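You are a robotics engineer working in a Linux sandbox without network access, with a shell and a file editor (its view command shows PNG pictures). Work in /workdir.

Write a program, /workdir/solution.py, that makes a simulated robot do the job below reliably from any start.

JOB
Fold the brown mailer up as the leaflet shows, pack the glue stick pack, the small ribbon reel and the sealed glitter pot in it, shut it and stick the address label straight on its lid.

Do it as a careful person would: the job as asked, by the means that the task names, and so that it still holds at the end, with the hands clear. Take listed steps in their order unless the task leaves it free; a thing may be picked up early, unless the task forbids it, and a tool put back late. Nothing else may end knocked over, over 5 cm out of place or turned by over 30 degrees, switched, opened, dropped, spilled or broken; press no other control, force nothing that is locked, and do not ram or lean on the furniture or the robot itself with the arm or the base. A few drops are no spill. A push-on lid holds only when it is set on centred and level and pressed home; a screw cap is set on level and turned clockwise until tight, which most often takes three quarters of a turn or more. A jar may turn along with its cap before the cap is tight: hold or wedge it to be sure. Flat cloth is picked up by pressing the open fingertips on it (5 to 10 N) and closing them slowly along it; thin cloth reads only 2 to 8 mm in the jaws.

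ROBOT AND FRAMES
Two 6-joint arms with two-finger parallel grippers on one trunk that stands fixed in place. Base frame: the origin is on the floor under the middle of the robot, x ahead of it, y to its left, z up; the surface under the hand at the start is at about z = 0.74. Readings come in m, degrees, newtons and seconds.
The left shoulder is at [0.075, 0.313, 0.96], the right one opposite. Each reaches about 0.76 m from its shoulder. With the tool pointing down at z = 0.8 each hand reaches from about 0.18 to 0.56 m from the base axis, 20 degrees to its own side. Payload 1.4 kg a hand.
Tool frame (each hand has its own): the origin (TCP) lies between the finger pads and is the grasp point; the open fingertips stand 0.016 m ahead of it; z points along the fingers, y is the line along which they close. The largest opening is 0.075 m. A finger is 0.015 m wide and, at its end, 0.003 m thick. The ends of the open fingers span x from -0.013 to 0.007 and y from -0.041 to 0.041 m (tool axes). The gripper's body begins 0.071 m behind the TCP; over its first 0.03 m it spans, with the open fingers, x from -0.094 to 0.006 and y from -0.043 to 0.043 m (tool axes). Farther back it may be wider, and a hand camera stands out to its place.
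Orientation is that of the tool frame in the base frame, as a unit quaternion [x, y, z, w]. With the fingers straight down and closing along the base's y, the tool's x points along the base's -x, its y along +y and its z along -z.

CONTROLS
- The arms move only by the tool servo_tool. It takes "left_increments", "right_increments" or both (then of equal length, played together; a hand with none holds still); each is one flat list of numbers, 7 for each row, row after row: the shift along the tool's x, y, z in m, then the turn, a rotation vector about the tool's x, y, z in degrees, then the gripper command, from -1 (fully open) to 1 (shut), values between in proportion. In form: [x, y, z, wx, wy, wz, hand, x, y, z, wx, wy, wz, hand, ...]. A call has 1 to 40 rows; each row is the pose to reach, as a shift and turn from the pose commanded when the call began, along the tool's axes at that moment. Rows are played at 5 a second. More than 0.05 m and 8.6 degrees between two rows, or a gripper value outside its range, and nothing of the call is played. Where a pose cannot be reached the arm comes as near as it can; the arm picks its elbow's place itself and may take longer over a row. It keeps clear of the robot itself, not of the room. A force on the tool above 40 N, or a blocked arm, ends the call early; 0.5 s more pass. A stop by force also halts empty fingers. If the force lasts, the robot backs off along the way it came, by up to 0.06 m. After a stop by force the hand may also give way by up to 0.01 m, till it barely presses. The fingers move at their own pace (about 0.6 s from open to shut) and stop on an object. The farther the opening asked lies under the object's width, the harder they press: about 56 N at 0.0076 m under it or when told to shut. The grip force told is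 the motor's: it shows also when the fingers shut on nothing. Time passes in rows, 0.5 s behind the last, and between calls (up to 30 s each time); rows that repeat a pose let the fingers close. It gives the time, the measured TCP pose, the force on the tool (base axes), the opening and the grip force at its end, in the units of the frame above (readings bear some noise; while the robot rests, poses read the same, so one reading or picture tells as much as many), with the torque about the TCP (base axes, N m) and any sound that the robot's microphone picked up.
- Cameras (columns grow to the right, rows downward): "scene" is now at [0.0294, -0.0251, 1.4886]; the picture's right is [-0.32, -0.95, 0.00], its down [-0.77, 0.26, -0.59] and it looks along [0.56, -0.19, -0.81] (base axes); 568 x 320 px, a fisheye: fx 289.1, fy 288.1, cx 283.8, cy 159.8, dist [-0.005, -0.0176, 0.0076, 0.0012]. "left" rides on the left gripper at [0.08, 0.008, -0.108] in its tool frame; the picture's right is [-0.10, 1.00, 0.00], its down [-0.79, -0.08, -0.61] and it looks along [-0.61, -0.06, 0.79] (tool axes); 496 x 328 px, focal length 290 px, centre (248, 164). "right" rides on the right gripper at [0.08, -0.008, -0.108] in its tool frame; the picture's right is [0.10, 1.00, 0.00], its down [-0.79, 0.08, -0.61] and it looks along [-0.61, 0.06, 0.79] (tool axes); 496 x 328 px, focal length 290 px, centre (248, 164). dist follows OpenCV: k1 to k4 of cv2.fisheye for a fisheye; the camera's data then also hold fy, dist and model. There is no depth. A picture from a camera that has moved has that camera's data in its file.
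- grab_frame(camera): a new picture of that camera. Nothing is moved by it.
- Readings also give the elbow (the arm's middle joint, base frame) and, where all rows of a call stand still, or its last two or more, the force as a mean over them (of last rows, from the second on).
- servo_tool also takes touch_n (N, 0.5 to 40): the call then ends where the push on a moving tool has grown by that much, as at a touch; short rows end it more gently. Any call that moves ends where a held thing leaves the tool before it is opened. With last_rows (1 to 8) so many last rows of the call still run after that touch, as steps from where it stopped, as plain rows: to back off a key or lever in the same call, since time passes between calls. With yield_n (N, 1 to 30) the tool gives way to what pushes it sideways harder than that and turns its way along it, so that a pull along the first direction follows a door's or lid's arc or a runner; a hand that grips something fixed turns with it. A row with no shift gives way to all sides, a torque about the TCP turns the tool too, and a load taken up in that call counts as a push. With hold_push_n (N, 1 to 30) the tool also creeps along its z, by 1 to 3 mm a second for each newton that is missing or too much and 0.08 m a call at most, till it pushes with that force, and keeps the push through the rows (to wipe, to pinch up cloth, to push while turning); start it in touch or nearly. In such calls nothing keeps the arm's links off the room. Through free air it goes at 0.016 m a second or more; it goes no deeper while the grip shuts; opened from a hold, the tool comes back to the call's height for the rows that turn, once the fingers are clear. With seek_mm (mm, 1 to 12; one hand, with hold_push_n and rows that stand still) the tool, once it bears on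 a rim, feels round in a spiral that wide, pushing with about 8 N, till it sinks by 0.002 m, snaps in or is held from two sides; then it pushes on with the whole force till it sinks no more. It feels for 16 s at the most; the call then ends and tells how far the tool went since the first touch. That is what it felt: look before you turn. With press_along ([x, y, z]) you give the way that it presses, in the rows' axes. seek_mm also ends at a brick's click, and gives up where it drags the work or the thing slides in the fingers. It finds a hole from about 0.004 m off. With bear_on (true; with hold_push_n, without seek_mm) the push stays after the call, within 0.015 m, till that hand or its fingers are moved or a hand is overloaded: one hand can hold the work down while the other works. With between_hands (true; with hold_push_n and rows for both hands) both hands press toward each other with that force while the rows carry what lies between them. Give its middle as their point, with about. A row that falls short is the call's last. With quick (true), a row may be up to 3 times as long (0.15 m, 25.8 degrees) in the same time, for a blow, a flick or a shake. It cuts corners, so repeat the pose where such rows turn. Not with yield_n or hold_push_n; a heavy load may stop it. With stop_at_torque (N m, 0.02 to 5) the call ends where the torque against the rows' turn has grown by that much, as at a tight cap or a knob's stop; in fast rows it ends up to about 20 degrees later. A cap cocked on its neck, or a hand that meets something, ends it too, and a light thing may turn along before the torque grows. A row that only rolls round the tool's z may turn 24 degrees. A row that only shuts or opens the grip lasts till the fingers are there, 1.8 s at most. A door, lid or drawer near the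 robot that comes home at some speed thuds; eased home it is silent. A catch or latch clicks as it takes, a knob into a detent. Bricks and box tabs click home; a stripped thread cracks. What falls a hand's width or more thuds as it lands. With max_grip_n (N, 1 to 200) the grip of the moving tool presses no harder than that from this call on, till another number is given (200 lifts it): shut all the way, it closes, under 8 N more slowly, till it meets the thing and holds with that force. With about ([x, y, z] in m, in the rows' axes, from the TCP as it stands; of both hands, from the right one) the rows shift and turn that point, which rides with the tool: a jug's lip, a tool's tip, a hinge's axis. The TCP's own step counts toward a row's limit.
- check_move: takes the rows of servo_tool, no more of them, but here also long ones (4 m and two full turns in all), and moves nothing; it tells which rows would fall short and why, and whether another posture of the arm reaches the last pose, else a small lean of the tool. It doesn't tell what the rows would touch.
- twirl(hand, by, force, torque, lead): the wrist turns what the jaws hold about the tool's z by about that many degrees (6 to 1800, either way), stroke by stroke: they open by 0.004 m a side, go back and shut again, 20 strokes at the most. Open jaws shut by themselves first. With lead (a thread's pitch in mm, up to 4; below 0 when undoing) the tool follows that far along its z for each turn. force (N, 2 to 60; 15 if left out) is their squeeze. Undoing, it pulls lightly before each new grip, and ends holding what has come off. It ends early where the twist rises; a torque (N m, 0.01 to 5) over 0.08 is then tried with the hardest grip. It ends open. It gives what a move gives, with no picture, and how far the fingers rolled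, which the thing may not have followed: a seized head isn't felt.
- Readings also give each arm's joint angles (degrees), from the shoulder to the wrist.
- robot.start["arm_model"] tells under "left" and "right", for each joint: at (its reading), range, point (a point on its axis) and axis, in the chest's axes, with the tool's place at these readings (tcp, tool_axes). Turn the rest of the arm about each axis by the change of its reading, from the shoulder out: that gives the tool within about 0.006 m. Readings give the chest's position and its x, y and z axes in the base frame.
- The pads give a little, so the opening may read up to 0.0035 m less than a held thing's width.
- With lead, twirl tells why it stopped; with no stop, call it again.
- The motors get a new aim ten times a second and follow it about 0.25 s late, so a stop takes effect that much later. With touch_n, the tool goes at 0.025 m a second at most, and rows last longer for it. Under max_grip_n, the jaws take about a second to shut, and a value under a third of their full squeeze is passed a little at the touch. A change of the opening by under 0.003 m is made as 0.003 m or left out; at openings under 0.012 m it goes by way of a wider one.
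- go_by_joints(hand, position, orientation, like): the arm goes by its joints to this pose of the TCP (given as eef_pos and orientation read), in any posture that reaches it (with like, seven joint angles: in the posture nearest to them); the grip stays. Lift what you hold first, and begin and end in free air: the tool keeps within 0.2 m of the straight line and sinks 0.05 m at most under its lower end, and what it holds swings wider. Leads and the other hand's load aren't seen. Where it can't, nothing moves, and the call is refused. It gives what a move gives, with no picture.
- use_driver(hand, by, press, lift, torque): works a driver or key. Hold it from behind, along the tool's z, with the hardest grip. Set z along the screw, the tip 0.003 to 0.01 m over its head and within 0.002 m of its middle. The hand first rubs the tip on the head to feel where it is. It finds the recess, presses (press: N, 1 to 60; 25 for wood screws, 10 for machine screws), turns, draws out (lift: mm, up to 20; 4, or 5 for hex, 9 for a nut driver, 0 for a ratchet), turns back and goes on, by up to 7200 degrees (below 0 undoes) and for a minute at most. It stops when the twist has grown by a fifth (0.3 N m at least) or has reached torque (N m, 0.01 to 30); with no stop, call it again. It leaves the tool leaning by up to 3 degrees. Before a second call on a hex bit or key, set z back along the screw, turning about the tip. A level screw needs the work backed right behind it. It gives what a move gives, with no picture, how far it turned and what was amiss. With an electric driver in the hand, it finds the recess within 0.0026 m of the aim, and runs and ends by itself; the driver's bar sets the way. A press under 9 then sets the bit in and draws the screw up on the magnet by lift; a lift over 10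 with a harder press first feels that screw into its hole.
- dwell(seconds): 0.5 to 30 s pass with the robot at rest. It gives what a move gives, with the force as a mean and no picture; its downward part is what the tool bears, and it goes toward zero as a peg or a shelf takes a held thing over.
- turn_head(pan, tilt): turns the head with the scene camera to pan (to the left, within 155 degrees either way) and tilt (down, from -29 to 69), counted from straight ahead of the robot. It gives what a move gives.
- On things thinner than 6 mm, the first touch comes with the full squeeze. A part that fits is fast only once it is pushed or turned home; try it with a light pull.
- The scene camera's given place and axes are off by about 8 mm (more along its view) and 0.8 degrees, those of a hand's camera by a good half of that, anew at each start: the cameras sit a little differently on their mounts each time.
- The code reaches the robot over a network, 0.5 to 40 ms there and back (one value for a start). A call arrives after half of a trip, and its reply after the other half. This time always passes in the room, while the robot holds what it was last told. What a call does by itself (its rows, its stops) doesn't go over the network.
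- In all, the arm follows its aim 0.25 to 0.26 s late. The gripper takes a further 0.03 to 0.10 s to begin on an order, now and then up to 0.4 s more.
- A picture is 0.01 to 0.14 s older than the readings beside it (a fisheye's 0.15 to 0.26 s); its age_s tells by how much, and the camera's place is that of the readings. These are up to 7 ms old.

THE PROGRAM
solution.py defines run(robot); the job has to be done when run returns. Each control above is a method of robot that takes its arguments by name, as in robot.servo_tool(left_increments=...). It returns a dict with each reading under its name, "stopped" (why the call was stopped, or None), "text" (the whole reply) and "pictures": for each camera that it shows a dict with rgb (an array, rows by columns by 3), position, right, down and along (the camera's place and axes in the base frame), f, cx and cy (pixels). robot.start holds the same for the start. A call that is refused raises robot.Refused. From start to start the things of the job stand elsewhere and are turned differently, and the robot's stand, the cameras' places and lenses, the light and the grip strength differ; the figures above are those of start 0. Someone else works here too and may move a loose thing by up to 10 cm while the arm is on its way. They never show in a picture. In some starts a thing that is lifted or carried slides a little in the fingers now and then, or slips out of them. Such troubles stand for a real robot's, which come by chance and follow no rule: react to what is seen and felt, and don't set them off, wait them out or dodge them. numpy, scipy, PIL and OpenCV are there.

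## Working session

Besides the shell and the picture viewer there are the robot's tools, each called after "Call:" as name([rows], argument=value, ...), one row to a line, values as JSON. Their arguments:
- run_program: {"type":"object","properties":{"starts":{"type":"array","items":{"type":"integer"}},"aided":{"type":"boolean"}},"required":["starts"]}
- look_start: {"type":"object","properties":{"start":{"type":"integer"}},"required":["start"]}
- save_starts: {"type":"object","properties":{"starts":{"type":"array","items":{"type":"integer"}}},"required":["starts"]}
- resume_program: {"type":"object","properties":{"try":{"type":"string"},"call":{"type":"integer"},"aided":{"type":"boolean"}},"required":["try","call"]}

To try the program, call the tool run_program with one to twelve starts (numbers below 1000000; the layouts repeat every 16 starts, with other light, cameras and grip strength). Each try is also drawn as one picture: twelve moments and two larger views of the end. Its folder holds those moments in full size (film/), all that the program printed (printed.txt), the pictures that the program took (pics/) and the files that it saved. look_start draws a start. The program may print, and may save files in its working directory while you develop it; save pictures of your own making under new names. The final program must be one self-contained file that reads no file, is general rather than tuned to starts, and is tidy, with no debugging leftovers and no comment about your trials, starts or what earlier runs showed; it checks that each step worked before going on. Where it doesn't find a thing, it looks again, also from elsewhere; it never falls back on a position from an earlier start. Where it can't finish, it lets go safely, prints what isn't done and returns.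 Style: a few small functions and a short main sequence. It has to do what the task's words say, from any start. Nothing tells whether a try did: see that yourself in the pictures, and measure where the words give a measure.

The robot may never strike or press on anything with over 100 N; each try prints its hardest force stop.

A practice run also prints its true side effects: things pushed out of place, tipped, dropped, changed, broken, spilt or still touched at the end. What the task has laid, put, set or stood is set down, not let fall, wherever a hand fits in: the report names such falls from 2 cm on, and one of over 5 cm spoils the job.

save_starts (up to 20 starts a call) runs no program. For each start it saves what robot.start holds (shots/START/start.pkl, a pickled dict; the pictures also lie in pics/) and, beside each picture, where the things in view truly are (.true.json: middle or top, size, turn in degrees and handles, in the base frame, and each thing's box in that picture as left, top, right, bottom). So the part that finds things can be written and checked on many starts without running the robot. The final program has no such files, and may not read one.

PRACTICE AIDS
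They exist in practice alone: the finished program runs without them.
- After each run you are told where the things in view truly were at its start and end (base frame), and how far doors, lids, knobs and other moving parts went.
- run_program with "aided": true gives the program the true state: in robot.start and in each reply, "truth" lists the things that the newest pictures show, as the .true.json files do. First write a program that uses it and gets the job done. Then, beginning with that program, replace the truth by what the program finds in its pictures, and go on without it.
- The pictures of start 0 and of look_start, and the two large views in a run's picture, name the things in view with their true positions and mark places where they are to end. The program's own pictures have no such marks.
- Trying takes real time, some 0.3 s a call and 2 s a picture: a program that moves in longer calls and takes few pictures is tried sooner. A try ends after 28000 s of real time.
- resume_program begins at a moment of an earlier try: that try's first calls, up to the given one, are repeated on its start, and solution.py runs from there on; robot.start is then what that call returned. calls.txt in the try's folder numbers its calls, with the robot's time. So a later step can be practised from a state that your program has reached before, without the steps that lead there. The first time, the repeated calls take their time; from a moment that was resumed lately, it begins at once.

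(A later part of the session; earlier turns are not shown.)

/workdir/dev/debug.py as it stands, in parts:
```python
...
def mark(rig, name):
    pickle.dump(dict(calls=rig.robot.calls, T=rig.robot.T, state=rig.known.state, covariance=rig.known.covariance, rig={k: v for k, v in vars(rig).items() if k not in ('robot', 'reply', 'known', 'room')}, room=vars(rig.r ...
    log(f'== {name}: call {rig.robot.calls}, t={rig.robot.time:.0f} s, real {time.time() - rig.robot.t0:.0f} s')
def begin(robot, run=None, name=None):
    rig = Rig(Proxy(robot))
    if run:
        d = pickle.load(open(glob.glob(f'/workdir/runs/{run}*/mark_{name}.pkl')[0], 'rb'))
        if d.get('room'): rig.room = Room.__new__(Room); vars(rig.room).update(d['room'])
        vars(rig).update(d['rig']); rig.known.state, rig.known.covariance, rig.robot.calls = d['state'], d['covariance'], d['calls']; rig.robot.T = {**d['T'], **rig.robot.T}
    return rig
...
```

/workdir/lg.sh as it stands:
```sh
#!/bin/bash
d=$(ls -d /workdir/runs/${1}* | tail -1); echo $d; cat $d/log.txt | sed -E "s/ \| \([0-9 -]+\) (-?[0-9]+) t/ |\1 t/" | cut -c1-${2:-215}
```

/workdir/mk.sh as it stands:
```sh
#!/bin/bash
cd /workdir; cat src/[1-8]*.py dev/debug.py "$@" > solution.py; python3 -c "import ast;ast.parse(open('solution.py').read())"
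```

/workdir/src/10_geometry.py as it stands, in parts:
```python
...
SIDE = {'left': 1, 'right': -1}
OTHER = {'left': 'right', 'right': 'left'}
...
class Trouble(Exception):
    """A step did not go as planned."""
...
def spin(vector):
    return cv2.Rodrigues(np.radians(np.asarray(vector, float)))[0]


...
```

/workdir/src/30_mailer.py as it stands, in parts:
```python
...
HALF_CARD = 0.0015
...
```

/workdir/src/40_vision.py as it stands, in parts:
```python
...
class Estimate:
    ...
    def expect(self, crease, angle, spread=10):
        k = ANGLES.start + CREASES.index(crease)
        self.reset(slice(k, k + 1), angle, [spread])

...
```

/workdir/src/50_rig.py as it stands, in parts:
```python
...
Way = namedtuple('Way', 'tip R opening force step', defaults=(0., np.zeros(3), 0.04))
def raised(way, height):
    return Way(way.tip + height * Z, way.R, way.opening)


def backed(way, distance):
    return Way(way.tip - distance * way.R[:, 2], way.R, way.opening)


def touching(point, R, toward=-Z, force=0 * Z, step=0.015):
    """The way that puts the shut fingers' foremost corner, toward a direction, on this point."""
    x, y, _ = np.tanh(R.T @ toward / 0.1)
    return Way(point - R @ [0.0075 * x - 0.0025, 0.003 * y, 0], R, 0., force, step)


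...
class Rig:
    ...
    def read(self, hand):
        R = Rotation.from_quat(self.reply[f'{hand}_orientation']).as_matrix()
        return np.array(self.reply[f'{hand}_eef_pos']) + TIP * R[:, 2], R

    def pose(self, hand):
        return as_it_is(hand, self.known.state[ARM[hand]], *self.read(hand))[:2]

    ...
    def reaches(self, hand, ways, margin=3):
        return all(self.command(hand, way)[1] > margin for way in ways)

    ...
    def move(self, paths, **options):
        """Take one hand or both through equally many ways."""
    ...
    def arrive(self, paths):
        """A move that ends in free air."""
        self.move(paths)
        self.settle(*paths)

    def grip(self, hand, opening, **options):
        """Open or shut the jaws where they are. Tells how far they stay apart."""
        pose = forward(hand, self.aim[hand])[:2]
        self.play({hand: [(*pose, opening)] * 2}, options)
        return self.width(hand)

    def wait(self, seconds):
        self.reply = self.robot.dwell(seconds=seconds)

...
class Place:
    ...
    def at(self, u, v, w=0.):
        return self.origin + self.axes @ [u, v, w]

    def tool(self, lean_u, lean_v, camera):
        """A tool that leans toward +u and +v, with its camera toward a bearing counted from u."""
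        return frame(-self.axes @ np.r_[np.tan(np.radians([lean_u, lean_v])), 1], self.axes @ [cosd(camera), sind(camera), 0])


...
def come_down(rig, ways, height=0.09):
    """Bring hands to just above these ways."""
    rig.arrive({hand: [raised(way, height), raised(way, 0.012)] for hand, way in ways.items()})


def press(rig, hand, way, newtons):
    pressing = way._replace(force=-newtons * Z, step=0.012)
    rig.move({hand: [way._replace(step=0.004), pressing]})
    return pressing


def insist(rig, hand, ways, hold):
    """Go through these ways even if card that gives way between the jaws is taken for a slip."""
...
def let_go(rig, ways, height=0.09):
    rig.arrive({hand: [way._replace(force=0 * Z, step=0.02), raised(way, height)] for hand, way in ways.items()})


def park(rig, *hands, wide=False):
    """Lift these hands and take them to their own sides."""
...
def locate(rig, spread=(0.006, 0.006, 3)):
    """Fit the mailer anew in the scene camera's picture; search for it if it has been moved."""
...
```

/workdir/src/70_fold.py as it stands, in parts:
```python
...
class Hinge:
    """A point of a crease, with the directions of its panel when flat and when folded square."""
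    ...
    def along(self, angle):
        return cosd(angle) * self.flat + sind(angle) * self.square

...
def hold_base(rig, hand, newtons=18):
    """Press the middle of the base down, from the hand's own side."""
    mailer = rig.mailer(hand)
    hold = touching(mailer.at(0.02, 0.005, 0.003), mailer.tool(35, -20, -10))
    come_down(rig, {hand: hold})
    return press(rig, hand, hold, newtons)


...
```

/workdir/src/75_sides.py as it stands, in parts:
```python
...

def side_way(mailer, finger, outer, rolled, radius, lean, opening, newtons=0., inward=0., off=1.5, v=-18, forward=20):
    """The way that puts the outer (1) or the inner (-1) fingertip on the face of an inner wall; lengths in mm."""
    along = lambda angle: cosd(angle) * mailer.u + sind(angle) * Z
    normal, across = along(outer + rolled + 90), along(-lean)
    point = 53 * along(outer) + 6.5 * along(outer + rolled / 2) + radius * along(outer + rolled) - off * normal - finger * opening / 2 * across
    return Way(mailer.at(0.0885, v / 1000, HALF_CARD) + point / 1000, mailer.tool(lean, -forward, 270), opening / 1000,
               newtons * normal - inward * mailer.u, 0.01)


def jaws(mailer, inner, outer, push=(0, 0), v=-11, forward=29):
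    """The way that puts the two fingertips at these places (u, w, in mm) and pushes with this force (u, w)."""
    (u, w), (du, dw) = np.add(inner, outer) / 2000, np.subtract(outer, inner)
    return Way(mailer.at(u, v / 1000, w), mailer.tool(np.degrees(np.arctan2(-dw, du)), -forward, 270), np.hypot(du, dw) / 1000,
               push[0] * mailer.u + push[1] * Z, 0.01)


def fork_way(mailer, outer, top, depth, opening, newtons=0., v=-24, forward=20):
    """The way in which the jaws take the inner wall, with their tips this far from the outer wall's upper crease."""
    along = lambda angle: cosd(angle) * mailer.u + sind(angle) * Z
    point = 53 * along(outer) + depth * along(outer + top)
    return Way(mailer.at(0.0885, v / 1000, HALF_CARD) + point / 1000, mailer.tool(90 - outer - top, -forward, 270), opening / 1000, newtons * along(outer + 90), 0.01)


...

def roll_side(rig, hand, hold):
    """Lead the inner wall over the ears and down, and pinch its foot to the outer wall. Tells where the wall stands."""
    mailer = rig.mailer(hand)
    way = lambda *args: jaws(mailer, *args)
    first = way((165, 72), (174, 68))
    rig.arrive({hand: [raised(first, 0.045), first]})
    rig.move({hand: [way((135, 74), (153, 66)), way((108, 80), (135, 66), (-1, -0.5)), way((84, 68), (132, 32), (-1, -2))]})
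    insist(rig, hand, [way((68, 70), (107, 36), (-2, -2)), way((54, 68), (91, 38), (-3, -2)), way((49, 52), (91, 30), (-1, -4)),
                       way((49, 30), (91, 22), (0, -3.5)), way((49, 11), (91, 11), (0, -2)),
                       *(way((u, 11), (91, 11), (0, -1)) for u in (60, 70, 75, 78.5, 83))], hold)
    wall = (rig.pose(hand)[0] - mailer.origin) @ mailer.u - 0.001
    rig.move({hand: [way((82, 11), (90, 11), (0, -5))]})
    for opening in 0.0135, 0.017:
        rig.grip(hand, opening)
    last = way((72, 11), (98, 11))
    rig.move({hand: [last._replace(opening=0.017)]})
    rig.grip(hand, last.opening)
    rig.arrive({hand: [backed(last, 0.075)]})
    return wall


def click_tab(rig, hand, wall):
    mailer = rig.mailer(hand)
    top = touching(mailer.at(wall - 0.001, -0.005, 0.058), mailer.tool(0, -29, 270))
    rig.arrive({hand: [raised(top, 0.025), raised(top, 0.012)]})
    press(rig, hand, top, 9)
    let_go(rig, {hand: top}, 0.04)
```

```bash
cd /workdir; python3 - <<'EOF'
s=open('src/75_sides.py').read()
a=s.index('def side_way'); b=s.index('def jaws'); c=s.index('def fork_way'); d=s.index('def roll_side')
s=s[:a]+s[b:c]+'''def start_side(rig, hand):
    """Hold a side wall down and tip the mailer toward it by the front wall, which leaves the side standing off the table."""
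    mailer, lifter, hinge = rig.mailer(hand), OTHER[hand], Hinge(rig, f'{hand} outer')
    hold = touching(mailer.at(0.13, -0.025, 0.003), mailer.tool(25, -32, 270))
    turns = [spin(angle * np.cross(Z, mailer.u)) for angle in np.linspace(0, 38, 5)]
    for lean in 40, 47, 54:
        tip, R = mailer.at(-0.045, -0.0515, 0.033), mailer.tool(-lean, 0, 180)
        ways = [Way(hinge.point + turn @ (tip - hinge.point), turn @ R, step=0.015) for turn in turns]
        if rig.reaches(lifter, ways):
            break
    beside = ways[0]._replace(opening=0.035)
    rig.arrive({hand: [raised(hold, 0.09), raised(hold, 0.012)], lifter: [raised(beside, 0.07), beside]})
    press(rig, hand, hold, 15)
    if rig.grip(lifter, 0) < 0.001:
        raise Trouble('the front wall was missed')
    rig.move({lifter: [way._replace(force=Z) for way in ways]})
    rig.wait(10)
    rig.move({lifter: ways[::-1]})
    rig.grip(lifter, beside.opening)
    let_go(rig, {hand: hold, lifter: beside}, 0.07)
    rig.known.expect(hinge.crease, 21, 5)


def raise_side(rig, hand):
    """Put a pad under the edge of the side wall and lift it nearly upright."""
    mailer, hinge = rig.mailer(hand), Hinge(rig, f'{hand} outer', -0.02)

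    def way(angle, lean, opening, newtons=1.5):
        R, normal = mailer.tool(lean, -20, 270), hinge.along(angle + 90)
        pad = hinge.point + 0.092 * hinge.along(angle) - (HALF_CARD + 0.0165 * np.tan(np.radians(max(0, 90 - lean - angle)))) * normal
        return Way(pad - opening / 2 * hinge.outer(R), R, opening, newtons * normal, 0.012)

    come_down(rig, {hand: Way(mailer.at(0.176, -0.02, 0.012), mailer.tool(8, -20, 270), 0.06)})
    rig.move({hand: [way(22, 22, 0.06, 0), way(30, 32, 0.055), way(45, 35, 0.045), way(60, 25, 0.035), way(78, 5, 0.03), way(60, 25, 0.03, 0.5)]})


def crease_top(rig, hand):
    """Take the inner wall up to the outer one between the jaws, and bend the stiff crease there alone."""
    mailer, hinge = rig.mailer(hand), Hinge(rig, f'{hand} outer', -0.024)

    def way(outer, top, depth, opening=0., newtons=0.):
        tip = hinge.point + 0.053 * hinge.along(outer) + depth * hinge.along(outer + top)
        return Way(tip, mailer.tool(90 - outer - top, -20, 270), opening, newtons * hinge.along(outer + 90), 0.01)

    rig.move({hand: [way(42, 4, 0.03, 0.03), way(42, 2, 0.0025, 0.03)]})
    if rig.grip(hand, 0) < 0.001:
        raise Trouble('the side wall was missed')
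    for outer, top, n in (34, 20, -1.5), (24, 45, -2.5), (14, 78, -2.5):
        rig.move({hand: [way(outer, top, 0.003, 0, n)]})
    rig.move({hand: [way(40, 42, 0.003)]})
    rig.grip(hand, 0.025)
    rig.arrive({hand: [way(40, 42, 0.07, 0.025)]})


'''+s[d:]
open('src/75_sides.py','w').write(s)
EOF
cat > dev/r21.py <<'EOF'
def test(robot):
    rig = begin(robot, '069', 'side')
    hand = 'left'
    rig.grip('left', 0)
    start_side(rig, hand)
    rig.grip('right', 0)
    mark(rig, 'started')
    hold = hold_base(rig, 'right', 20)
    raise_side(rig, hand)
    mark(rig, 'gripped')
    crease_top(rig, hand)
    mark(rig, 'creased')
    click_tab(rig, hand, roll_side(rig, hand, hold))
    let_go(rig, {'right': hold}); park(rig, *SIDE)
    for c in 'outer', 'top', 'inner': rig.known.expect('left ' + c, 90, 1)
    locate(rig)
    mark(rig, 'sides')
EOF
./mk.sh dev/r21.py
```

```text
(no output)
```

Call:
resume_program(try="069_start9", call=174, aided=true)

```text
start 9: the program ran to its end; ended at 459 s after 16 calls; force stops 0; side effects: order box is still touched; picture: runs/070_start9/film.png
truly, at the start (base frame, m): brown mailer middle [0.428, 0.02, 0.741], turned -122.0 degrees; glue stick pack middle [0.567, 0.437, 0.757], turned -169.0 degrees; brown mailer inside top [0.431, 0.018, 0.743], turned -122.0 degrees; small ribbon reel middle [0.495, 0.286, 0.764], turned 36.0 degrees; sealed glitter pot middle [0.448, 0.405, 0.765], turned 146.0 degrees; address label middle [0.488, -0.289, 0.815], turned -122.0 degrees; label feeder middle [0.527, -0.314, 0.777], turned -122.0 degrees; brown mailer right inner wall middle [0.336, -0.128, 0.741], turned to -0.0 degrees (shut 90.0, open 0.0); brown mailer right wall top middle [0.351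, -0.103, 0.741], turned to -0.0 degrees (shut 90.0, open 0.0); order parts board middle [0.49, 0.346, 0.746], turned -90.0 degrees; brown mailer right back ear middle [0.436, -0.112, 0.741], turned to 0.0 degrees (shut 90.0, open 0.0); brown mailer right outer wall middle [0.367, -0.078, 0.741], turned to -0.0 degrees (shut 90.0, open 0.0); brown mailer right lid wing middle [0.509, -0.144, 0.741], turned to 0.0 degrees (shut 90.0, open 0.0); brown mailer right front ear middle [0.306, -0.031, 0.741], turned to -0.0 degrees (shut 90.0, open 0.0)
truly, at the end (base frame, m): brown mailer middle [0.389, -0.019, 0.741], turned -92.0 degrees; glue stick pack middle [0.567, 0.437, 0.757], turned -169.0 degrees; small ribbon reel middle [0.495, 0.286, 0.764], turned 36.0 degrees; sealed glitter pot middle [0.448, 0.405, 0.765], turned 146.0 degrees; brown mailer left wall top middle [0.395, 0.126, 0.748], turned to 1.1 degrees (shut 90.0, open 0.0); brown mailer left inner wall middle [0.396, 0.154, 0.753], turned to -0.0 degrees (shut 90.0, open 0.0); brown mailer back wall middle [0.44, -0.021, 0.768], turned to 90.2 degrees (shut 90.0, open 0.0); brown mailer left front ear middle [0.363, 0.07, 0.767], turned to 83.4 degrees (shut 90.0, open 0.0); brown mailer left outer wall middle [0.394, 0.096, 0.745], turned to 7.0 degrees (shut 90.0, open 0.0); brown mailer right outer wall middle [0.386, -0.107, 0.768], turned to 89.5 degrees (shut 90.0, open 0.0); brown mailer front wall middle [0.337, -0.017, 0.768], turned to 89.7 degrees (shut 90.0, open 0.0); brown mailer right back ear middle [0.415, -0.105, 0.766], turned to 89.4 degrees (shut 90.0, open 0.0); brown mailer right front ear middle [0.356, -0.103, 0.767], turned to 89.4 degrees (shut 90.0, open 0.0); brown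 mailer right wall top middle [0.386, -0.104, 0.795], turned to 86.2 degrees (shut 90.0, open 0.0); brown mailer left back ear middle [0.421, 0.066, 0.766], turned to 88.0 degrees (shut 90.0, open 0.0); brown mailer lid middle [0.441, -0.021, 0.844], turned to -0.6 degrees (shut 90.0, open 0.0)
truly, parts that move: brown mailer right inner wall turns from 90 (shut) to 0 (open) degrees: -0 at the start, -0 to 100.9 on the way, 93 at the end; brown mailer right wall top turns from 90 (shut) to 0 (open) degrees: -0 at the start, -0 to 86.2 on the way, 86.2 at the end; brown mailer right back ear turns from 90 (shut) to 0 (open) degrees: 0 at the start, 0 to 90.9 on the way, 89.4 at the end; brown mailer right outer wall turns from 90 (shut) to 0 (open) degrees: -0 at the start, -0 to 90.5 on the way, 89.5 at the end; brown mailer right lid wing turns from 90 (shut) to 0 (open) degrees: 0 at the start, 0 to 1.4 on the way, 1.2 at the end; brown mailer right front ear turns from 90 (shut) to 0 (open) degrees: -0 at the start, -0 to 90.8 on the way, 89.4 at the end; brown mailer back wall turns from 90 (shut) to 0 (open) degrees: 91 at the start, 90.2 to 91 on the way, 90.2 at the end; brown mailer left back ear turns from 90 (shut) to 0 (open) degrees: 88.4 at the start, 88 to 88.4 on the way, 88 at the end
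```

```bash
cd /workdir; ./lg.sh "" 170
```

```text
/workdir/runs/070_start9
175 grip l(-311 -159 187) F(0 1 1) w0.0/37N |-92 t0 back=90 front=89 LbackE=88 LfrontE=84 RbackE=89 RfrontE=89 Rinner=93 Router=90 Rtop=86 Rwing=1
176 arrive: l(-124 -20 22) e(4 0 4) F(-0 0 1) w0 r(43 -52 33) e(-2 -1 0) F(1 -0 1) w35 |-92 t0 
177 press: l(-135 -28 1) e(-6 -7 -6) F(-3 -4 22) w0 |-92 t0 Ltop=1
178 grip r(44 -54 33) F(0 -1 -0) w2.7/50N |-92 t0 front=90
179 start_side: r(-2 -53 109) e(0 -1 0) F(-1 1 -1) w3/50N |-92 t37 LfrontE=85 Louter=37
180 wait 10 |-92 t37 
181 start_side: r(45 -52 33) e(0 -0 0) F(-1 1 4) w3/50N |-92 t0 LfrontE=84 Louter=-0
182 grip r(48 -52 32) F(-1 1 1) w34.7/0N |-92 t0 
183 arrive: l(-131 -21 78) e(-3 -0 1) F(-1 1 -1) w0 r(48 -49 103) e(3 2 0) F(0 -1 -0) w35 |-92 t0 Louter=7
184 grip r(48 -50 103) F(0 1 -1) w0.0/39N |-92 t0 
== started: call 184, t=445 s, real 93 s
185 arrive: r(17 5 17) e(0 -3 -2) F(-0 -1 1) w0 |-92 t0 
186 press: r(27 2 -2) e(11 -6 -9) F(3 -3 25) w0 |-92 t0 
187 arrive: l(-174 -22 25) e(2 -2 1) F(-0 0 1) w60 |-92 t0 
188 raise_side: l(-125 -16 86) e(-2 4 -0) F(0 2 0) w30 |-92 t0 
== gripped: call 188, t=456 s, real 125 s
189 crease_top: l(-130 -23 36) e(-1 1 -3) F(-0 -0 1) w30 |-92 t0 
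190 grip l(-130 -24 35) F(-0 -1 0) w0.0/38N |-92 t0 
Traceback (most recent call last):
  File "solution.py", line 1217, in run
    try: test(robot)
         ~~~~^^^^^^^
  File "solution.py", line 1233, in test
    crease_top(rig, hand)
    ~~~~~~~~~~^^^^^^^^^^^
  File "solution.py", line 1106, in crease_top
    raise Trouble('the side wall was missed')
<run_path>.Trouble: the side wall was missed
```

```bash
cd /workdir; python3 - <<'EOF'
s=open('src/75_sides.py').read()
s=s.replace("np.linspace(0, 38, 5)","np.linspace(0, 40, 6)")
s=s.replace('''    rig.move({lifter: ways[::-1]})
    rig.grip(lifter, beside.opening)
    let_go(rig, {hand: hold, lifter: beside}, 0.07)
    rig.known.expect(hinge.crease, 21, 5)
''','''    rig.move({lifter: ways[:2:-1]})
    let_go(rig, {hand: hold})
    rig.move({lifter: ways[2::-1]})
    rig.grip(lifter, beside.opening)
    let_go(rig, {lifter: beside}, 0.07)
    rig.known.expect(hinge.crease, 23, 5)
''')
open('src/75_sides.py','w').write(s)
EOF
./mk.sh dev/r21.py
```

```text
(no output)
```

Call:
resume_program(try="069_start9", call=174, aided=true)

```text
start 9: the program ran to its end; ended at 505 s after 49 calls; force stops 0; side effects: none; picture: runs/071_start9/film.png
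truly, at the start (base frame, m): brown mailer middle [0.428, 0.02, 0.741], turned -122.0 degrees; glue stick pack middle [0.567, 0.437, 0.757], turned -169.0 degrees; brown mailer inside top [0.431, 0.018, 0.743], turned -122.0 degrees; small ribbon reel middle [0.495, 0.286, 0.764], turned 36.0 degrees; sealed glitter pot middle [0.448, 0.405, 0.765], turned 146.0 degrees; address label middle [0.488, -0.289, 0.815], turned -122.0 degrees; label feeder middle [0.527, -0.314, 0.777], turned -122.0 degrees; brown mailer right inner wall middle [0.336, -0.128, 0.741], turned to -0.0 degrees (shut 90.0, open 0.0); brown mailer right wall top middle [0.351, -0.103, 0.741], turned to -0.0 degrees (shut 90.0, open 0.0); order parts board middle [0.49, 0.346, 0.746], turned -90.0 degrees; brown mailer right back ear middle [0.436, -0.112, 0.741], turned to 0.0 degrees (shut 90.0, open 0.0); brown mailer right outer wall middle [0.367, -0.078, 0.741], turned to -0.0 degrees (shut 90.0, open 0.0); brown mailer right lid wing middle [0.509, -0.144, 0.741], turned to 0.0 degrees (shut 90.0, open 0.0); brown mailer right front ear middle [0.306, -0.031, 0.741], turned to -0.0 degrees (shut 90.0, open 0.0)
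truly, at the end (base frame, m): brown mailer middle [0.392, -0.021, 0.741], turned -92.0 degrees; glue stick pack middle [0.567, 0.437, 0.757], turned -169.0 degrees; brown mailer inside top [0.396, -0.022, 0.743], turned -92.0 degrees; small ribbon reel middle [0.495, 0.286, 0.764], turned 36.0 degrees; sealed glitter pot middle [0.448, 0.405, 0.765], turned 146.0 degrees; address label middle [0.474, -0.299, 0.815], turned -114.0 degrees; brown mailer right lid wing middle [0.44, -0.119, 0.845], turned to 1.2 degrees (shut 90.0, open 0.0); brown mailer right wall top middle [0.389, -0.107, 0.795], turned to 86.2 degrees (shut 90.0, open 0.0); brown mailer right outer wall middle [0.389, -0.11, 0.768], turned to 89.5 degrees (shut 90.0, open 0.0); brown mailer right inner wall middle [0.389, -0.103, 0.769], turned to 93.0 degrees (shut 90.0, open 0.0); brown mailer left wall top middle [0.395, 0.064, 0.796], turned to 69.9 degrees (shut 90.0, open 0.0); brown mailer left front ear middle [0.366, 0.065, 0.767], turned to 89.5 degrees (shut 90.0, open 0.0); order parts board middle [0.49, 0.346, 0.746], turned -90.0 degrees; brown mailer left lid wing middle [0.447, 0.073, 0.845], turned to 0.1 degrees (shut 90.0, open 0.0); label feeder middle [0.516, -0.317, 0.777], turned -114.0 degrees; brown mailer left outer wall middle [0.395, 0.067, 0.768], turned to 89.6 degrees (shut 90.0, open 0.0)
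truly, parts that move: brown mailer right inner wall turns from 90 (shut) to 0 (open) degrees: -0 at the start, -0 to 93 on the way, 93 at the end; brown mailer right wall top turns from 90 (shut) to 0 (open) degrees: -0 at the start, -0 to 86.2 on the way, 86.2 at the end; brown mailer right back ear turns from 90 (shut) to 0 (open) degrees: 0 at the start, 0 to 0 on the way, 0 at the end; brown mailer right outer wall turns from 90 (shut) to 0 (open) degrees: -0 at the start, -0 to 89.5 on the way, 89.5 at the end; brown mailer right lid wing turns from 90 (shut) to 0 (open) degrees: 0 at the start, 0 to 1.2 on the way, 1.2 at the end; brown mailer right front ear turns from 90 (shut) to 0 (open) degrees: -0 at the start, -0 to -0 on the way, -0 at the end; brown mailer left inner wall turns from 90 (shut) to 0 (open) degrees: -0 at the start, -0 to 110.4 on the way, 106.7 at the end; brown mailer left wall top turns from 90 (shut) to 0 (open) degrees: -0 at the start, -0 to 98.6 on the way, 69.9 at the end
```

```bash
cd /workdir; ./lg.sh "" 170
```

```text
/workdir/runs/071_start9
175 grip l(-311 -159 187) F(0 1 1) w0.0/37N |-92 t0 back=90 front=89 LbackE=88 LfrontE=84 RbackE=89 RfrontE=89 Rinner=93 Router=90 Rtop=86 Rwing=1
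176 arrive: l(-125 -20 23) e(3 1 4) F(-1 -2 1) w0 r(43 -53 34) e(-2 -1 1) F(1 1 1) w35 |-92 t0 
177 press: l(-134 -27 1) e(-6 -6 -6) F(-2 -3 21) w0 |-92 t0 Ltop=1
178 grip r(43 -54 33) F(0 -0 1) w2.7/50N |-92 t0 front=90
179 start_side: r(-6 -54 112) e(1 -2 0) F(4 -3 -1) w3/50N |-92 t39 LfrontE=85 Louter=39
180 wait 10 |-92 t39 
181 start_side: r(21 -51 84) e(0 0 -0) F(-3 2 1) w3/50N |-92 t23 LfrontE=84 Louter=23
182 arrive: l(-128 -20 93) e(0 0 -3) F(0 0 -1) w0 |-92 t23 
183 start_side: r(48 -50 34) e(3 2 1) F(-0 0 2) w3/50N |-92 t0 Louter=20
184 grip r(48 -50 34) F(1 -1 0) w34.7/0N |-92 t0 
185 arrive: r(49 -50 106) e(4 1 3) F(-1 2 -1) w35 |-92 t0 
186 grip r(49 -49 107) F(-0 1 0) w0.0/39N |-92 t0 
== started: call 186, t=448 s, real 89 s
187 arrive: r(14 9 13) e(-2 1 -6) F(-1 2 -0) w0 |-92 t0 
188 press: r(28 -1 -2) e(11 -9 -8) F(4 -4 25) w0 |-92 t0 
189 arrive: l(-178 -19 27) e(-2 1 3) F(0 0 1) w60 |-92 t0 
190 raise_side: l(-124 -22 85) e(-1 -2 -1) F(1 -0 1) w30 |-92 t0 LfrontE=87 Linner=4 Louter=54 Ltop=5
== gripped: call 190, t=459 s, real 114 s
191 crease_top: l(-129 -28 38) e(1 -4 -1) F(-1 1 1) w30 |-92 t0 LfrontE=84 Linner=2 Louter=33 Ltop=2
192 grip l(-129 -28 38) F(-1 -1 1) w2.0/50N |-92 t0 LfrontE=85 Louter=41
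193 crease_top: l(-134 -27 32) e(0 -3 -2) F(0 5 0) w2/50N |-92 t0 LfrontE=84 Linner=8 Louter=33 Ltop=12
194 crease_top: l(-138 -27 25) e(0 -3 -1) F(2 3 1) w2/50N |-92 t0 Linner=10 Louter=24 Ltop=34
195 crease_top: l(-138 -28 16) e(2 -4 -1) F(0 2 3) w2/50N |-92 t0 Linner=9 Louter=12 Ltop=70
196 crease_top: l(-129 -26 37) e(0 -2 -1) F(1 1 -1) w2/50N |-92 t0 Linner=4 Louter=37 Ltop=41
197 grip l(-130 -27 38) F(-1 1 -0) w25.2/0N |-92 t0 Linner=2 Louter=34 Ltop=35
198 arrive: l(-139 -26 105) e(-0 -2 -0) F(-0 -1 -1) w25 |-92 t0 Ltop=34
== creased: call 198, t=469 s, real 147 s
199 arrive: l(-168 -12 70) e(1 -1 -0) F(0 1 2) w10 |-92 t0 Louter=31
200 roll_side: l(-106 -10 51) e(2 1 1) F(-1 1 2) w60 |-92 t0 LfrontE=87 Linner=10 Louter=59 Ltop=79
201 insist: l(-86 -10 51) e(2 1 -2) F(-2 -1 2) w52 |-92 t0 LfrontE=88 Linner=8 Louter=72 Ltop=78
202 insist: l(-68 -11 53) e(4 -0 -0) F(-2 1 -1) w47 |-92 t0 LbackE=90 LfrontE=90 Linner=6 Louter=90 Ltop=67
203 insist: l(-70 -11 37) e(0 -0 -4) F(1 2 1) w47 |-92 t0 Linner=9 Ltop=96
204 insist: l(-69 -12 24) e(1 -1 -2) F(-0 -1 3) w42/1N |-92 t0 Linner=35 Louter=88 Ltop=99
205 insist: l(-65 -12 10) e(5 -1 -1) F(-0 -1 3) w42 |-92 t0 Linner=43
206 insist: l(-73 -11 9) e(3 0 -2) F(2 1 -1) w30 |-92 t0 Linner=58
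   >> stopped in row 1 (left hand): the held thing left the tool; the commanded pose is now the measured one
   !! a move ended early: stopped in row 1 (left hand): the held thing left the tool; the commanded pose is now the measured one {'left': [58]}
207 insist: l(-77 -10 10) e(4 1 -1) F(0 -0 -1) w22/1N |-92 t0 Linner=85 Ltop=80
208 insist: l(-78 -10 10) e(3 1 -1) F(0 -1 -3) w21/2N r(28 -2 -4) e(12 -10 -10) F(2 -1 24) w0 |-92 t0 Linner=84 Ltop=82
209 insist: l(-83 -11 9) e(-0 0 -2) F(0 0 -1) w16 |-92 t0 Linner=106 Louter=90 Ltop=70
210 insist: l(-82 -11 9) e(3 0 -2) F(2 0 -2) w13 |-92 t0 
211 insist: l(-83 -11 9) e(4 0 -2) F(4 1 0) w9/31N |-92 t0 Linner=110
212 roll_side: l(-83 -12 9) e(3 -1 -2) F(1 1 4) w9/31N |-92 t0 
213 grip l(-85 -14 6) F(-0 0 1) w13.9/1N |-92 t0 Linner=109
214 grip l(-85 -14 6) F(2 1 3) w17.0/1N |-92 t0 Linner=108
215 roll_side: l(-84 -8 10) e(1 3 -1) F(2 1 0) w17 |-92 t0 
216 grip l(-83 -8 12) F(-0 -0 -1) w25.8/0N |-92 t0 
217 arrive: l(-86 -46 77) e(-1 1 1) F(1 1 -0) w26 |-92 t0 
218 arrive: l(-83 -1 71) e(-2 -0 -1) F(-1 -0 0) w0 |-92 t0 
219 press: l(-83 -6 57) e(-2 -6 -3) F(-2 -2 11) w0 |-92 t0 
220 arrive: l(-81 -1 103) e(0 -0 2) F(-0 -0 -0) w0 |-92 t0 
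221 arrive: r(21 2 86) e(5 -6 -11) F(1 -1 -2) w0 |-92 t0 
222 arrive: l(-312 -157 186) e(1 -0 -4) F(0 0 1) w0 r(287 -138 191) e(1 -4 1) F(-1 -1 -2) w0 |-92 t0 
223   look scene ok n289 0.83  (400 -22 -92) front=87~1 back=90~1 LfrontE=84~2 LbackE=88~2 Louter=90~1 Ltop=90~1 Linner=90~1 RfrontE=85~2 RbackE=89~1 Router=90~1 Rtop=90~
== sides: call 223, t=0 s, real 238 s
```

```bash
cd /workdir; python3 - <<'EOF'
s=open('src/75_sides.py').read()
d=s.index('def roll_side'); e=s.index('def click_tab')
s=s[:d]+'''def roll_side(rig, hand, hold):
    """Lead the inner wall over the ears and down, till its foot is between the jaws."""
    way = lambda *args: jaws(rig.mailer(hand), *args)
    first = way((165, 72), (174, 68))
    rig.arrive({hand: [raised(first, 0.045), first]})
    rig.move({hand: [way((135, 74), (153, 66)), way((108, 80), (135, 66), (-1, -0.5)), way((84, 68), (132, 32), (-1, -2))]})
    insist(rig, hand, [way((68, 70), (107, 36), (-2, -2)), way((54, 68), (91, 38), (-3, -2)), way((49, 52), (91, 30), (-1, -4)),
                       way((49, 30), (91, 22), (0, -3.5)), way((49, 14), (91, 14), (0, -2))], hold)


def seat_tab(rig, hand, hold):
    """Pinch the inner wall's foot to the outer wall and draw it down, so that its tab enters the slot. Tells where the wall stands."""
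    mailer = rig.mailer(hand)
    way = lambda *args: jaws(mailer, *args)
    insist(rig, hand, [way((u, 15), (91, 15)) for u in (60, 70, 75)], hold)
    rig.grip(hand, 0, max_grip_n=9)
    wall = (rig.pose(hand)[0] - mailer.origin) @ mailer.u - 0.001
    for n in 8, 14, 20, 24:
        insist(rig, hand, [way((81, 13), (91, 13), (0, -n))._replace(opening=0., step=0.012)], hold)
    insist(rig, hand, [way((81, 9), (91, 9), (0, -3))._replace(opening=0., step=0.02)], hold)
    rig.grip(hand, 0.016, max_grip_n=200)
    last = way((72, 11), (98, 11))
    rig.move({hand: [last._replace(opening=0.016)]})
    rig.grip(hand, last.opening)
    rig.arrive({hand: [backed(last, 0.075)]})
    return wall


'''+s[e:]
open('src/75_sides.py','w').write(s)
EOF
cat > dev/r21.py <<'EOF'
def test(robot):
    rig = begin(robot, '071', 'creased'); hand = 'left'
    m = rig.mailer('right'); hold = touching(m.at(0.02, 0.005, 0.003), m.tool(35, -20, -10), force=-20 * Z, step=0.012)
    roll_side(rig, hand, hold)
    mark(rig, 'rolled')
    click_tab(rig, hand, seat_tab(rig, hand, hold))
    let_go(rig, {'right': hold}); park(rig, *SIDE)
    for c in 'outer', 'top', 'inner': rig.known.expect('left ' + c, 90, 1)
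    locate(rig)
    mark(rig, 'sides')
EOF
./mk.sh dev/r21.py
```

```text
(no output)
```

Call:
resume_program(try="071_start9", call=198, aided=true)

```text
start 9: the program ran to its end; ended at 508 s after 27 calls; force stops 0; side effects: none; picture: runs/072_start9/film.png
truly, at the start (base frame, m): brown mailer middle [0.428, 0.02, 0.741], turned -122.0 degrees; glue stick pack middle [0.567, 0.437, 0.757], turned -169.0 degrees; brown mailer inside top [0.431, 0.018, 0.743], turned -122.0 degrees; small ribbon reel middle [0.495, 0.286, 0.764], turned 36.0 degrees; sealed glitter pot middle [0.448, 0.405, 0.765], turned 146.0 degrees; address label middle [0.488, -0.289, 0.815], turned -122.0 degrees; label feeder middle [0.527, -0.314, 0.777], turned -122.0 degrees; brown mailer right inner wall middle [0.336, -0.128, 0.741], turned to -0.0 degrees (shut 90.0, open 0.0); brown mailer right wall top middle [0.351, -0.103, 0.741], turned to -0.0 degrees (shut 90.0, open 0.0); order parts board middle [0.49, 0.346, 0.746], turned -90.0 degrees; brown mailer right back ear middle [0.436, -0.112, 0.741], turned to 0.0 degrees (shut 90.0, open 0.0); brown mailer right outer wall middle [0.367, -0.078, 0.741], turned to -0.0 degrees (shut 90.0, open 0.0); brown mailer right lid wing middle [0.509, -0.144, 0.741], turned to 0.0 degrees (shut 90.0, open 0.0); brown mailer right front ear middle [0.306, -0.031, 0.741], turned to -0.0 degrees (shut 90.0, open 0.0)
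truly, at the end (base frame, m): brown mailer middle [0.392, -0.02, 0.741], turned -92.0 degrees; glue stick pack middle [0.567, 0.437, 0.757], turned -169.0 degrees; brown mailer inside top [0.396, -0.02, 0.743], turned -92.0 degrees; small ribbon reel middle [0.495, 0.286, 0.764], turned 36.0 degrees; sealed glitter pot middle [0.448, 0.405, 0.765], turned 146.0 degrees; address label middle [0.474, -0.299, 0.815], turned -114.0 degrees; brown mailer right lid wing middle [0.44, -0.118, 0.845], turned to 1.2 degrees (shut 90.0, open 0.0); brown mailer right wall top middle [0.389, -0.105, 0.795], turned to 86.2 degrees (shut 90.0, open 0.0); brown mailer right outer wall middle [0.389, -0.108, 0.768], turned to 89.5 degrees (shut 90.0, open 0.0); brown mailer right inner wall middle [0.389, -0.101, 0.769], turned to 93.0 degrees (shut 90.0, open 0.0); brown mailer left wall top middle [0.396, 0.065, 0.796], turned to 69.9 degrees (shut 90.0, open 0.0); brown mailer left front ear middle [0.366, 0.066, 0.767], turned to 89.4 degrees (shut 90.0, open 0.0); brown mailer left lid wing middle [0.448, 0.074, 0.845], turned to 0.1 degrees (shut 90.0, open 0.0); order parts board middle [0.49, 0.346, 0.746], turned -90.0 degrees; label feeder middle [0.516, -0.317, 0.777], turned -114.0 degrees; brown mailer left outer wall middle [0.396, 0.069, 0.768], turned to 89.6 degrees (shut 90.0, open 0.0)
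truly, parts that move: brown mailer right inner wall turns from 90 (shut) to 0 (open) degrees: -0 at the start, -0 to 93 on the way, 93 at the end; brown mailer right wall top turns from 90 (shut) to 0 (open) degrees: -0 at the start, -0 to 86.2 on the way, 86.2 at the end; brown mailer right back ear turns from 90 (shut) to 0 (open) degrees: 0 at the start, 0 to 0 on the way, 0 at the end; brown mailer right outer wall turns from 90 (shut) to 0 (open) degrees: -0 at the start, -0 to 89.5 on the way, 89.5 at the end; brown mailer right lid wing turns from 90 (shut) to 0 (open) degrees: 0 at the start, 0 to 1.2 on the way, 1.2 at the end; brown mailer right front ear turns from 90 (shut) to 0 (open) degrees: -0 at the start, -0 to -0 on the way, -0 at the end; brown mailer left inner wall turns from 90 (shut) to 0 (open) degrees: -0 at the start, -0 to 106.5 on the way, 105.9 at the end; brown mailer left wall top turns from 90 (shut) to 0 (open) degrees: -0 at the start, -0 to 98.7 on the way, 69.9 at the end
```

```bash
cd /workdir; ./lg.sh "" 170
```

```text
/workdir/runs/072_start9
199 arrive: l(-170 -12 69) e(-0 -1 -1) F(-0 0 0) w10 |-92 t0 back=90 front=90 LbackE=88 LfrontE=84 Linner=1 Louter=31 Ltop=34 RbackE=89 RfrontE=89 Rinner=93 Router=90 Rto
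200 roll_side: l(-104 -10 51) e(4 1 1) F(-1 1 1) w60 |-92 t0 LfrontE=87 Linner=10 Louter=61 Ltop=78
201 insist: l(-84 -11 52) e(3 0 -1) F(-2 1 1) w52 |-92 t0 LfrontE=88 Linner=8 Louter=74 Ltop=74
202 insist: l(-68 -11 54) e(5 -0 1) F(-2 -1 1) w47/1N |-92 t0 LbackE=90 LfrontE=90 Linner=6 Louter=90 Ltop=64
203 insist: l(-69 -11 38) e(1 -0 -3) F(1 1 1) w47 |-92 t0 Linner=9 Ltop=93
204 insist: l(-68 -12 24) e(2 -1 -2) F(0 -1 3) w42 |-92 t0 LbackE=89 Linner=33 Louter=88 Ltop=99
205 insist: l(-68 -12 14) e(2 -1 -0) F(1 -0 -1) w44 |-92 t0 Linner=45 Ltop=98
== rolled: call 205, t=479 s, real 30 s
206 insist: l(-74 -10 15) e(2 1 -0) F(1 0 0) w32 |-92 t0 Linner=67 Ltop=88
207 insist: l(-77 -10 15) e(4 1 0) F(0 1 -0) w22/7N |-92 t0 Linner=74
   >> stopped in row 1 (left hand): the held thing left the tool; the commanded pose is now the measured one
   !! a move ended early: stopped in row 1 (left hand): the held thing left the tool; the commanded pose is now the measured one {'left': [58]}
208 insist: l(-80 -10 17) e(3 1 2) F(-0 -1 -0) w16/1N |-92 t0 Linner=96 Ltop=75
209 insist: l(-80 -10 16) e(3 1 1) F(0 -1 1) w16/1N r(28 -2 -4) e(11 -10 -11) F(2 -4 26) w0 |-92 t0 
210 grip l(-81 -10 16) F(-1 -0 1) w13.9/7N |-92 t0 Linner=102 Louter=90 Ltop=71
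211 insist: l(-83 -10 15) e(3 1 2) F(-1 -2 10) w14/6N |-92 t0 
212 insist: l(-83 -12 9) e(3 -1 -4) F(1 0 14) w14/8N |-92 t0 
213 insist: l(-86 -15 0) e(0 -4 -13) F(2 1 17) w14/6N |-92 t0 Linner=105
214 insist: l(-86 -16 -0) e(-0 -5 -13) F(2 1 21) w14/6N |-92 t0 
215 insist: l(-82 -10 4) e(4 1 -5) F(-1 -0 2) w13/9N |-92 t0 Ltop=70
216 grip l(-85 -11 5) F(1 0 -0) w16.0/1N |-92 t0 Linner=106
217 seat_tab: l(-84 -9 9) e(1 2 -2) F(-0 0 -1) w16 |-92 t0 
218 grip l(-85 -10 9) F(1 -0 -1) w25.8/0N |-92 t0 
219 arrive: l(-86 -47 78) e(-1 0 1) F(2 1 -1) w26 |-92 t0 
220 arrive: l(-79 -3 70) e(-1 -2 -2) F(-0 -0 2) w0 |-92 t0 
221 press: l(-80 -4 57) e(-1 -3 -4) F(1 -1 9) w0 |-92 t0 
222 arrive: l(-79 5 102) e(0 6 2) F(0 -1 -2) w0 |-92 t0 
223 arrive: r(20 1 87) e(3 -7 -10) F(0 0 -3) w0 |-92 t0 
224 arrive: l(-311 -160 189) e(2 -3 -1) F(1 0 0) w0 r(288 -139 191) e(2 -5 1) F(-1 1 -1) w0 |-92 t0 
225   look scene ok n288 0.85  (400 -20 -92) front=87~1 back=90~1 LfrontE=84~2 LbackE=88~2 Louter=90~1 Ltop=90~1 Linner=90~1 RfrontE=85~2 RbackE=89~2 Router=90~1 Rtop=90~
== sides: call 225, t=0 s, real 113 s
```

```bash
cd /workdir; python3 - <<'EOF'
s=open('src/75_sides.py').read()
d=s.index('def seat_tab'); e=s.index('def click_tab')
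s=s[:d]+'''def seat_tab(rig, hand, hold):
    """Push the inner wall's foot outward and down, so that its tab enters the slot. Tells where the wall stands."""
    mailer = rig.mailer(hand)
    way = lambda *args: jaws(mailer, *args)
    insist(rig, hand, [way((u, 15), (91, 15)) for u in (60, 70, 74)], hold)
    for push in (4, 0), (7, -2), (10, -4), (10, -8):
        insist(rig, hand, [way((80, 14), (97, 14), push)._replace(step=0.005)], hold)
    wall = (rig.pose(hand)[0] - mailer.origin) @ mailer.u - 0.006
    last = way((72, 11), (98, 11))
    rig.move({hand: [last._replace(opening=0.017)]})
    rig.grip(hand, last.opening)
    rig.arrive({hand: [backed(last, 0.075)]})
    return wall


'''+s[e:]
open('src/75_sides.py','w').write(s)
EOF
cat > dev/r21.py <<'EOF'
def test(robot):
    rig = begin(robot, '072', 'rolled'); hand = 'left'
    m = rig.mailer('right'); hold = touching(m.at(0.02, 0.005, 0.003), m.tool(35, -20, -10), force=-20 * Z, step=0.012)
    click_tab(rig, hand, seat_tab(rig, hand, hold))
    let_go(rig, {'right': hold}); park(rig, *SIDE)
    for c in 'outer', 'top', 'inner': rig.known.expect('left ' + c, 90, 1)
    locate(rig)
    mark(rig, 'sides')
EOF
./mk.sh dev/r21.py
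```

```text
(no output)
```

Call:
resume_program(try="072_start9", call=205, aided=true)

```text
start 9: the program ran to its end; ended at 508 s after 17 calls; force stops 0; side effects: none; picture: runs/073_start9/film.png
truly, at the start (base frame, m): brown mailer middle [0.428, 0.02, 0.741], turned -122.0 degrees; glue stick pack middle [0.567, 0.437, 0.757], turned -169.0 degrees; brown mailer inside top [0.431, 0.018, 0.743], turned -122.0 degrees; small ribbon reel middle [0.495, 0.286, 0.764], turned 36.0 degrees; sealed glitter pot middle [0.448, 0.405, 0.765], turned 146.0 degrees; address label middle [0.488, -0.289, 0.815], turned -122.0 degrees; label feeder middle [0.527, -0.314, 0.777], turned -122.0 degrees; brown mailer right inner wall middle [0.336, -0.128, 0.741], turned to -0.0 degrees (shut 90.0, open 0.0); brown mailer right wall top middle [0.351, -0.103, 0.741], turned to -0.0 degrees (shut 90.0, open 0.0); order parts board middle [0.49, 0.346, 0.746], turned -90.0 degrees; brown mailer right back ear middle [0.436, -0.112, 0.741], turned to 0.0 degrees (shut 90.0, open 0.0); brown mailer right outer wall middle [0.367, -0.078, 0.741], turned to -0.0 degrees (shut 90.0, open 0.0); brown mailer right lid wing middle [0.509, -0.144, 0.741], turned to 0.0 degrees (shut 90.0, open 0.0); brown mailer right front ear middle [0.306, -0.031, 0.741], turned to -0.0 degrees (shut 90.0, open 0.0)
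truly, at the end (base frame, m): brown mailer middle [0.392, -0.021, 0.741], turned -92.0 degrees; glue stick pack middle [0.567, 0.437, 0.757], turned -169.0 degrees; brown mailer inside top [0.396, -0.021, 0.743], turned -92.0 degrees; small ribbon reel middle [0.495, 0.286, 0.764], turned 36.0 degrees; sealed glitter pot middle [0.448, 0.405, 0.765], turned 146.0 degrees; address label middle [0.474, -0.299, 0.815], turned -114.0 degrees; brown mailer right lid wing middle [0.44, -0.119, 0.845], turned to 1.2 degrees (shut 90.0, open 0.0); brown mailer right wall top middle [0.389, -0.106, 0.795], turned to 86.2 degrees (shut 90.0, open 0.0); brown mailer left wall top middle [0.396, 0.102, 0.785], turned to 53.2 degrees (shut 90.0, open 0.0); brown mailer right outer wall middle [0.389, -0.11, 0.768], turned to 89.5 degrees (shut 90.0, open 0.0); brown mailer right inner wall middle [0.389, -0.102, 0.769], turned to 93.0 degrees (shut 90.0, open 0.0); brown mailer left inner wall middle [0.395, 0.077, 0.797], turned to 57.2 degrees (shut 90.0, open 0.0); brown mailer left front ear middle [0.366, 0.066, 0.767], turned to 85.9 degrees (shut 90.0, open 0.0); brown mailer left lid wing middle [0.447, 0.073, 0.845], turned to 0.1 degrees (shut 90.0, open 0.0); brown mailer left outer wall middle [0.396, 0.085, 0.761], turned to 48.3 degrees (shut 90.0, open 0.0); order parts board middle [0.49, 0.346, 0.746], turned -90.0 degrees
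truly, parts that move: brown mailer right inner wall turns from 90 (shut) to 0 (open) degrees: -0 at the start, -0 to 93 on the way, 93 at the end; brown mailer right wall top turns from 90 (shut) to 0 (open) degrees: -0 at the start, -0 to 86.2 on the way, 86.2 at the end; brown mailer right back ear turns from 90 (shut) to 0 (open) degrees: 0 at the start, 0 to 0 on the way, 0 at the end; brown mailer right outer wall turns from 90 (shut) to 0 (open) degrees: -0 at the start, -0 to 89.5 on the way, 89.5 at the end; brown mailer right lid wing turns from 90 (shut) to 0 (open) degrees: 0 at the start, 0 to 1.2 on the way, 1.2 at the end; brown mailer right front ear turns from 90 (shut) to 0 (open) degrees: -0 at the start, -0 to -0 on the way, -0 at the end; brown mailer front wall turns from 90 (shut) to 0 (open) degrees: 89.9 at the start, 89.9 to 89.9 on the way, 89.9 at the end; brown mailer back wall turns from 90 (shut) to 0 (open) degrees: 90.2 at the start, 90.2 to 90.2 on the way, 90.2 at the end
```

```bash
cd /workdir; ./lg.sh "" 170
```

```text
/workdir/runs/073_start9
206 insist: l(-73 -10 15) e(2 1 -0) F(1 1 -0) w31 |-92 t0 back=90 front=90 LbackE=89 LfrontE=89 Linner=67 Louter=88 Ltop=88 RbackE=89 RfrontE=89 Rinner=93 Router=90 Rtop=
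207 insist: l(-77 -10 15) e(4 1 -0) F(1 0 1) w21/9N |-92 t0 Linner=76
   >> stopped in row 1 (left hand): the held thing left the tool; the commanded pose is now the measured one
   !! a move ended early: stopped in row 1 (left hand): the held thing left the tool; the commanded pose is now the measured one {'left': [58]}
208 insist: l(-79 -10 16) e(3 1 1) F(-0 1 -1) w18/1N |-92 t0 Linner=91 Ltop=77
209 insist: l(-79 -11 15) e(4 0 0) F(-1 -2 1) w16/5N r(28 -2 -4) e(11 -10 -10) F(4 -2 26) w0 |-92 t0 Linner=95 Ltop=76
210 insist: l(-82 -9 15) e(6 2 1) F(6 0 -0) w16/3N |-92 t0 Linner=96
211 insist: l(-84 -10 14) e(4 1 0) F(7 -2 4) w16/4N |-92 t0 
212 insist: l(-86 -10 14) e(3 1 -0) F(11 -1 7) w16/5N |-92 t0 Linner=97 Ltop=74
213 insist: l(-86 -11 13) e(2 0 -1) F(9 -1 10) w16/5N |-92 t0 
214 seat_tab: l(-79 -10 14) e(6 1 3) F(-0 -1 1) w16/2N |-92 t0 Linner=98
215 grip l(-80 -9 15) F(0 -0 1) w25.8/0N |-92 t0 Linner=93 Ltop=73
216 arrive: l(-87 -45 77) e(-2 3 1) F(1 1 0) w26 |-92 t0 LfrontE=86 Linner=57 Louter=51 Ltop=53
217 arrive: l(-80 -2 71) e(-1 -2 -2) F(1 1 0) w0 |-92 t0 
218 press: l(-82 -5 56) e(-3 -4 -4) F(-0 1 10) w0 |-92 t0 Linner=63 Louter=48 Ltop=59
219 arrive: l(-81 -0 105) e(-2 0 4) F(0 0 -1) w0 |-92 t0 Linner=57 Ltop=53
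220 arrive: r(21 1 88) e(4 -7 -8) F(0 -0 -1) w0 |-92 t0 
221 arrive: l(-311 -157 186) e(3 0 -4) F(1 1 0) w0 r(286 -136 187) e(1 -2 -3) F(0 -0 -1) w0 |-92 t0 
222   look scene ok n285 0.80  (400 -22 -92) front=88~1 back=90~1 LfrontE=84~2 LbackE=88~2 Louter=90~1 Ltop=90~1 Linner=90~1 RfrontE=85~2 RbackE=89~1 Router=90~1 Rtop=90~
== sides: call 222, t=0 s, real 112 s
```

```bash
cd /workdir; python3 - <<'EOF'
s=open('src/75_sides.py').read()
d=s.index('def seat_tab'); e=s.index('def click_tab')
s=s[:d]+'''def seat_tab(rig, hand, hold):
    """Pinch the inner wall's foot to the outer wall, then draw it down so that its tab enters the slot. Tells where the wall stands."""
    mailer = rig.mailer(hand)
    way = lambda *args: jaws(mailer, *args)
    shut = way((81, 15), (91, 15))._replace(opening=0.)
    insist(rig, hand, [way((60, 14), (91, 14)), shut, shut], hold)
    wall = (rig.pose(hand)[0] - mailer.origin) @ mailer.u - 0.001
    drawn = way((82, 13), (98, 13), (10, -10))
    insist(rig, hand, [drawn._replace(opening=0.), drawn, drawn], hold)
    last = way((72, 11), (98, 11))
    rig.move({hand: [last._replace(opening=drawn.opening)]})
    rig.grip(hand, last.opening)
    rig.arrive({hand: [backed(last, 0.075)]})
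    return wall


'''+s[e:]
open('src/75_sides.py','w').write(s)
EOF
./mk.sh dev/r21.py
```

```text
(no output)
```

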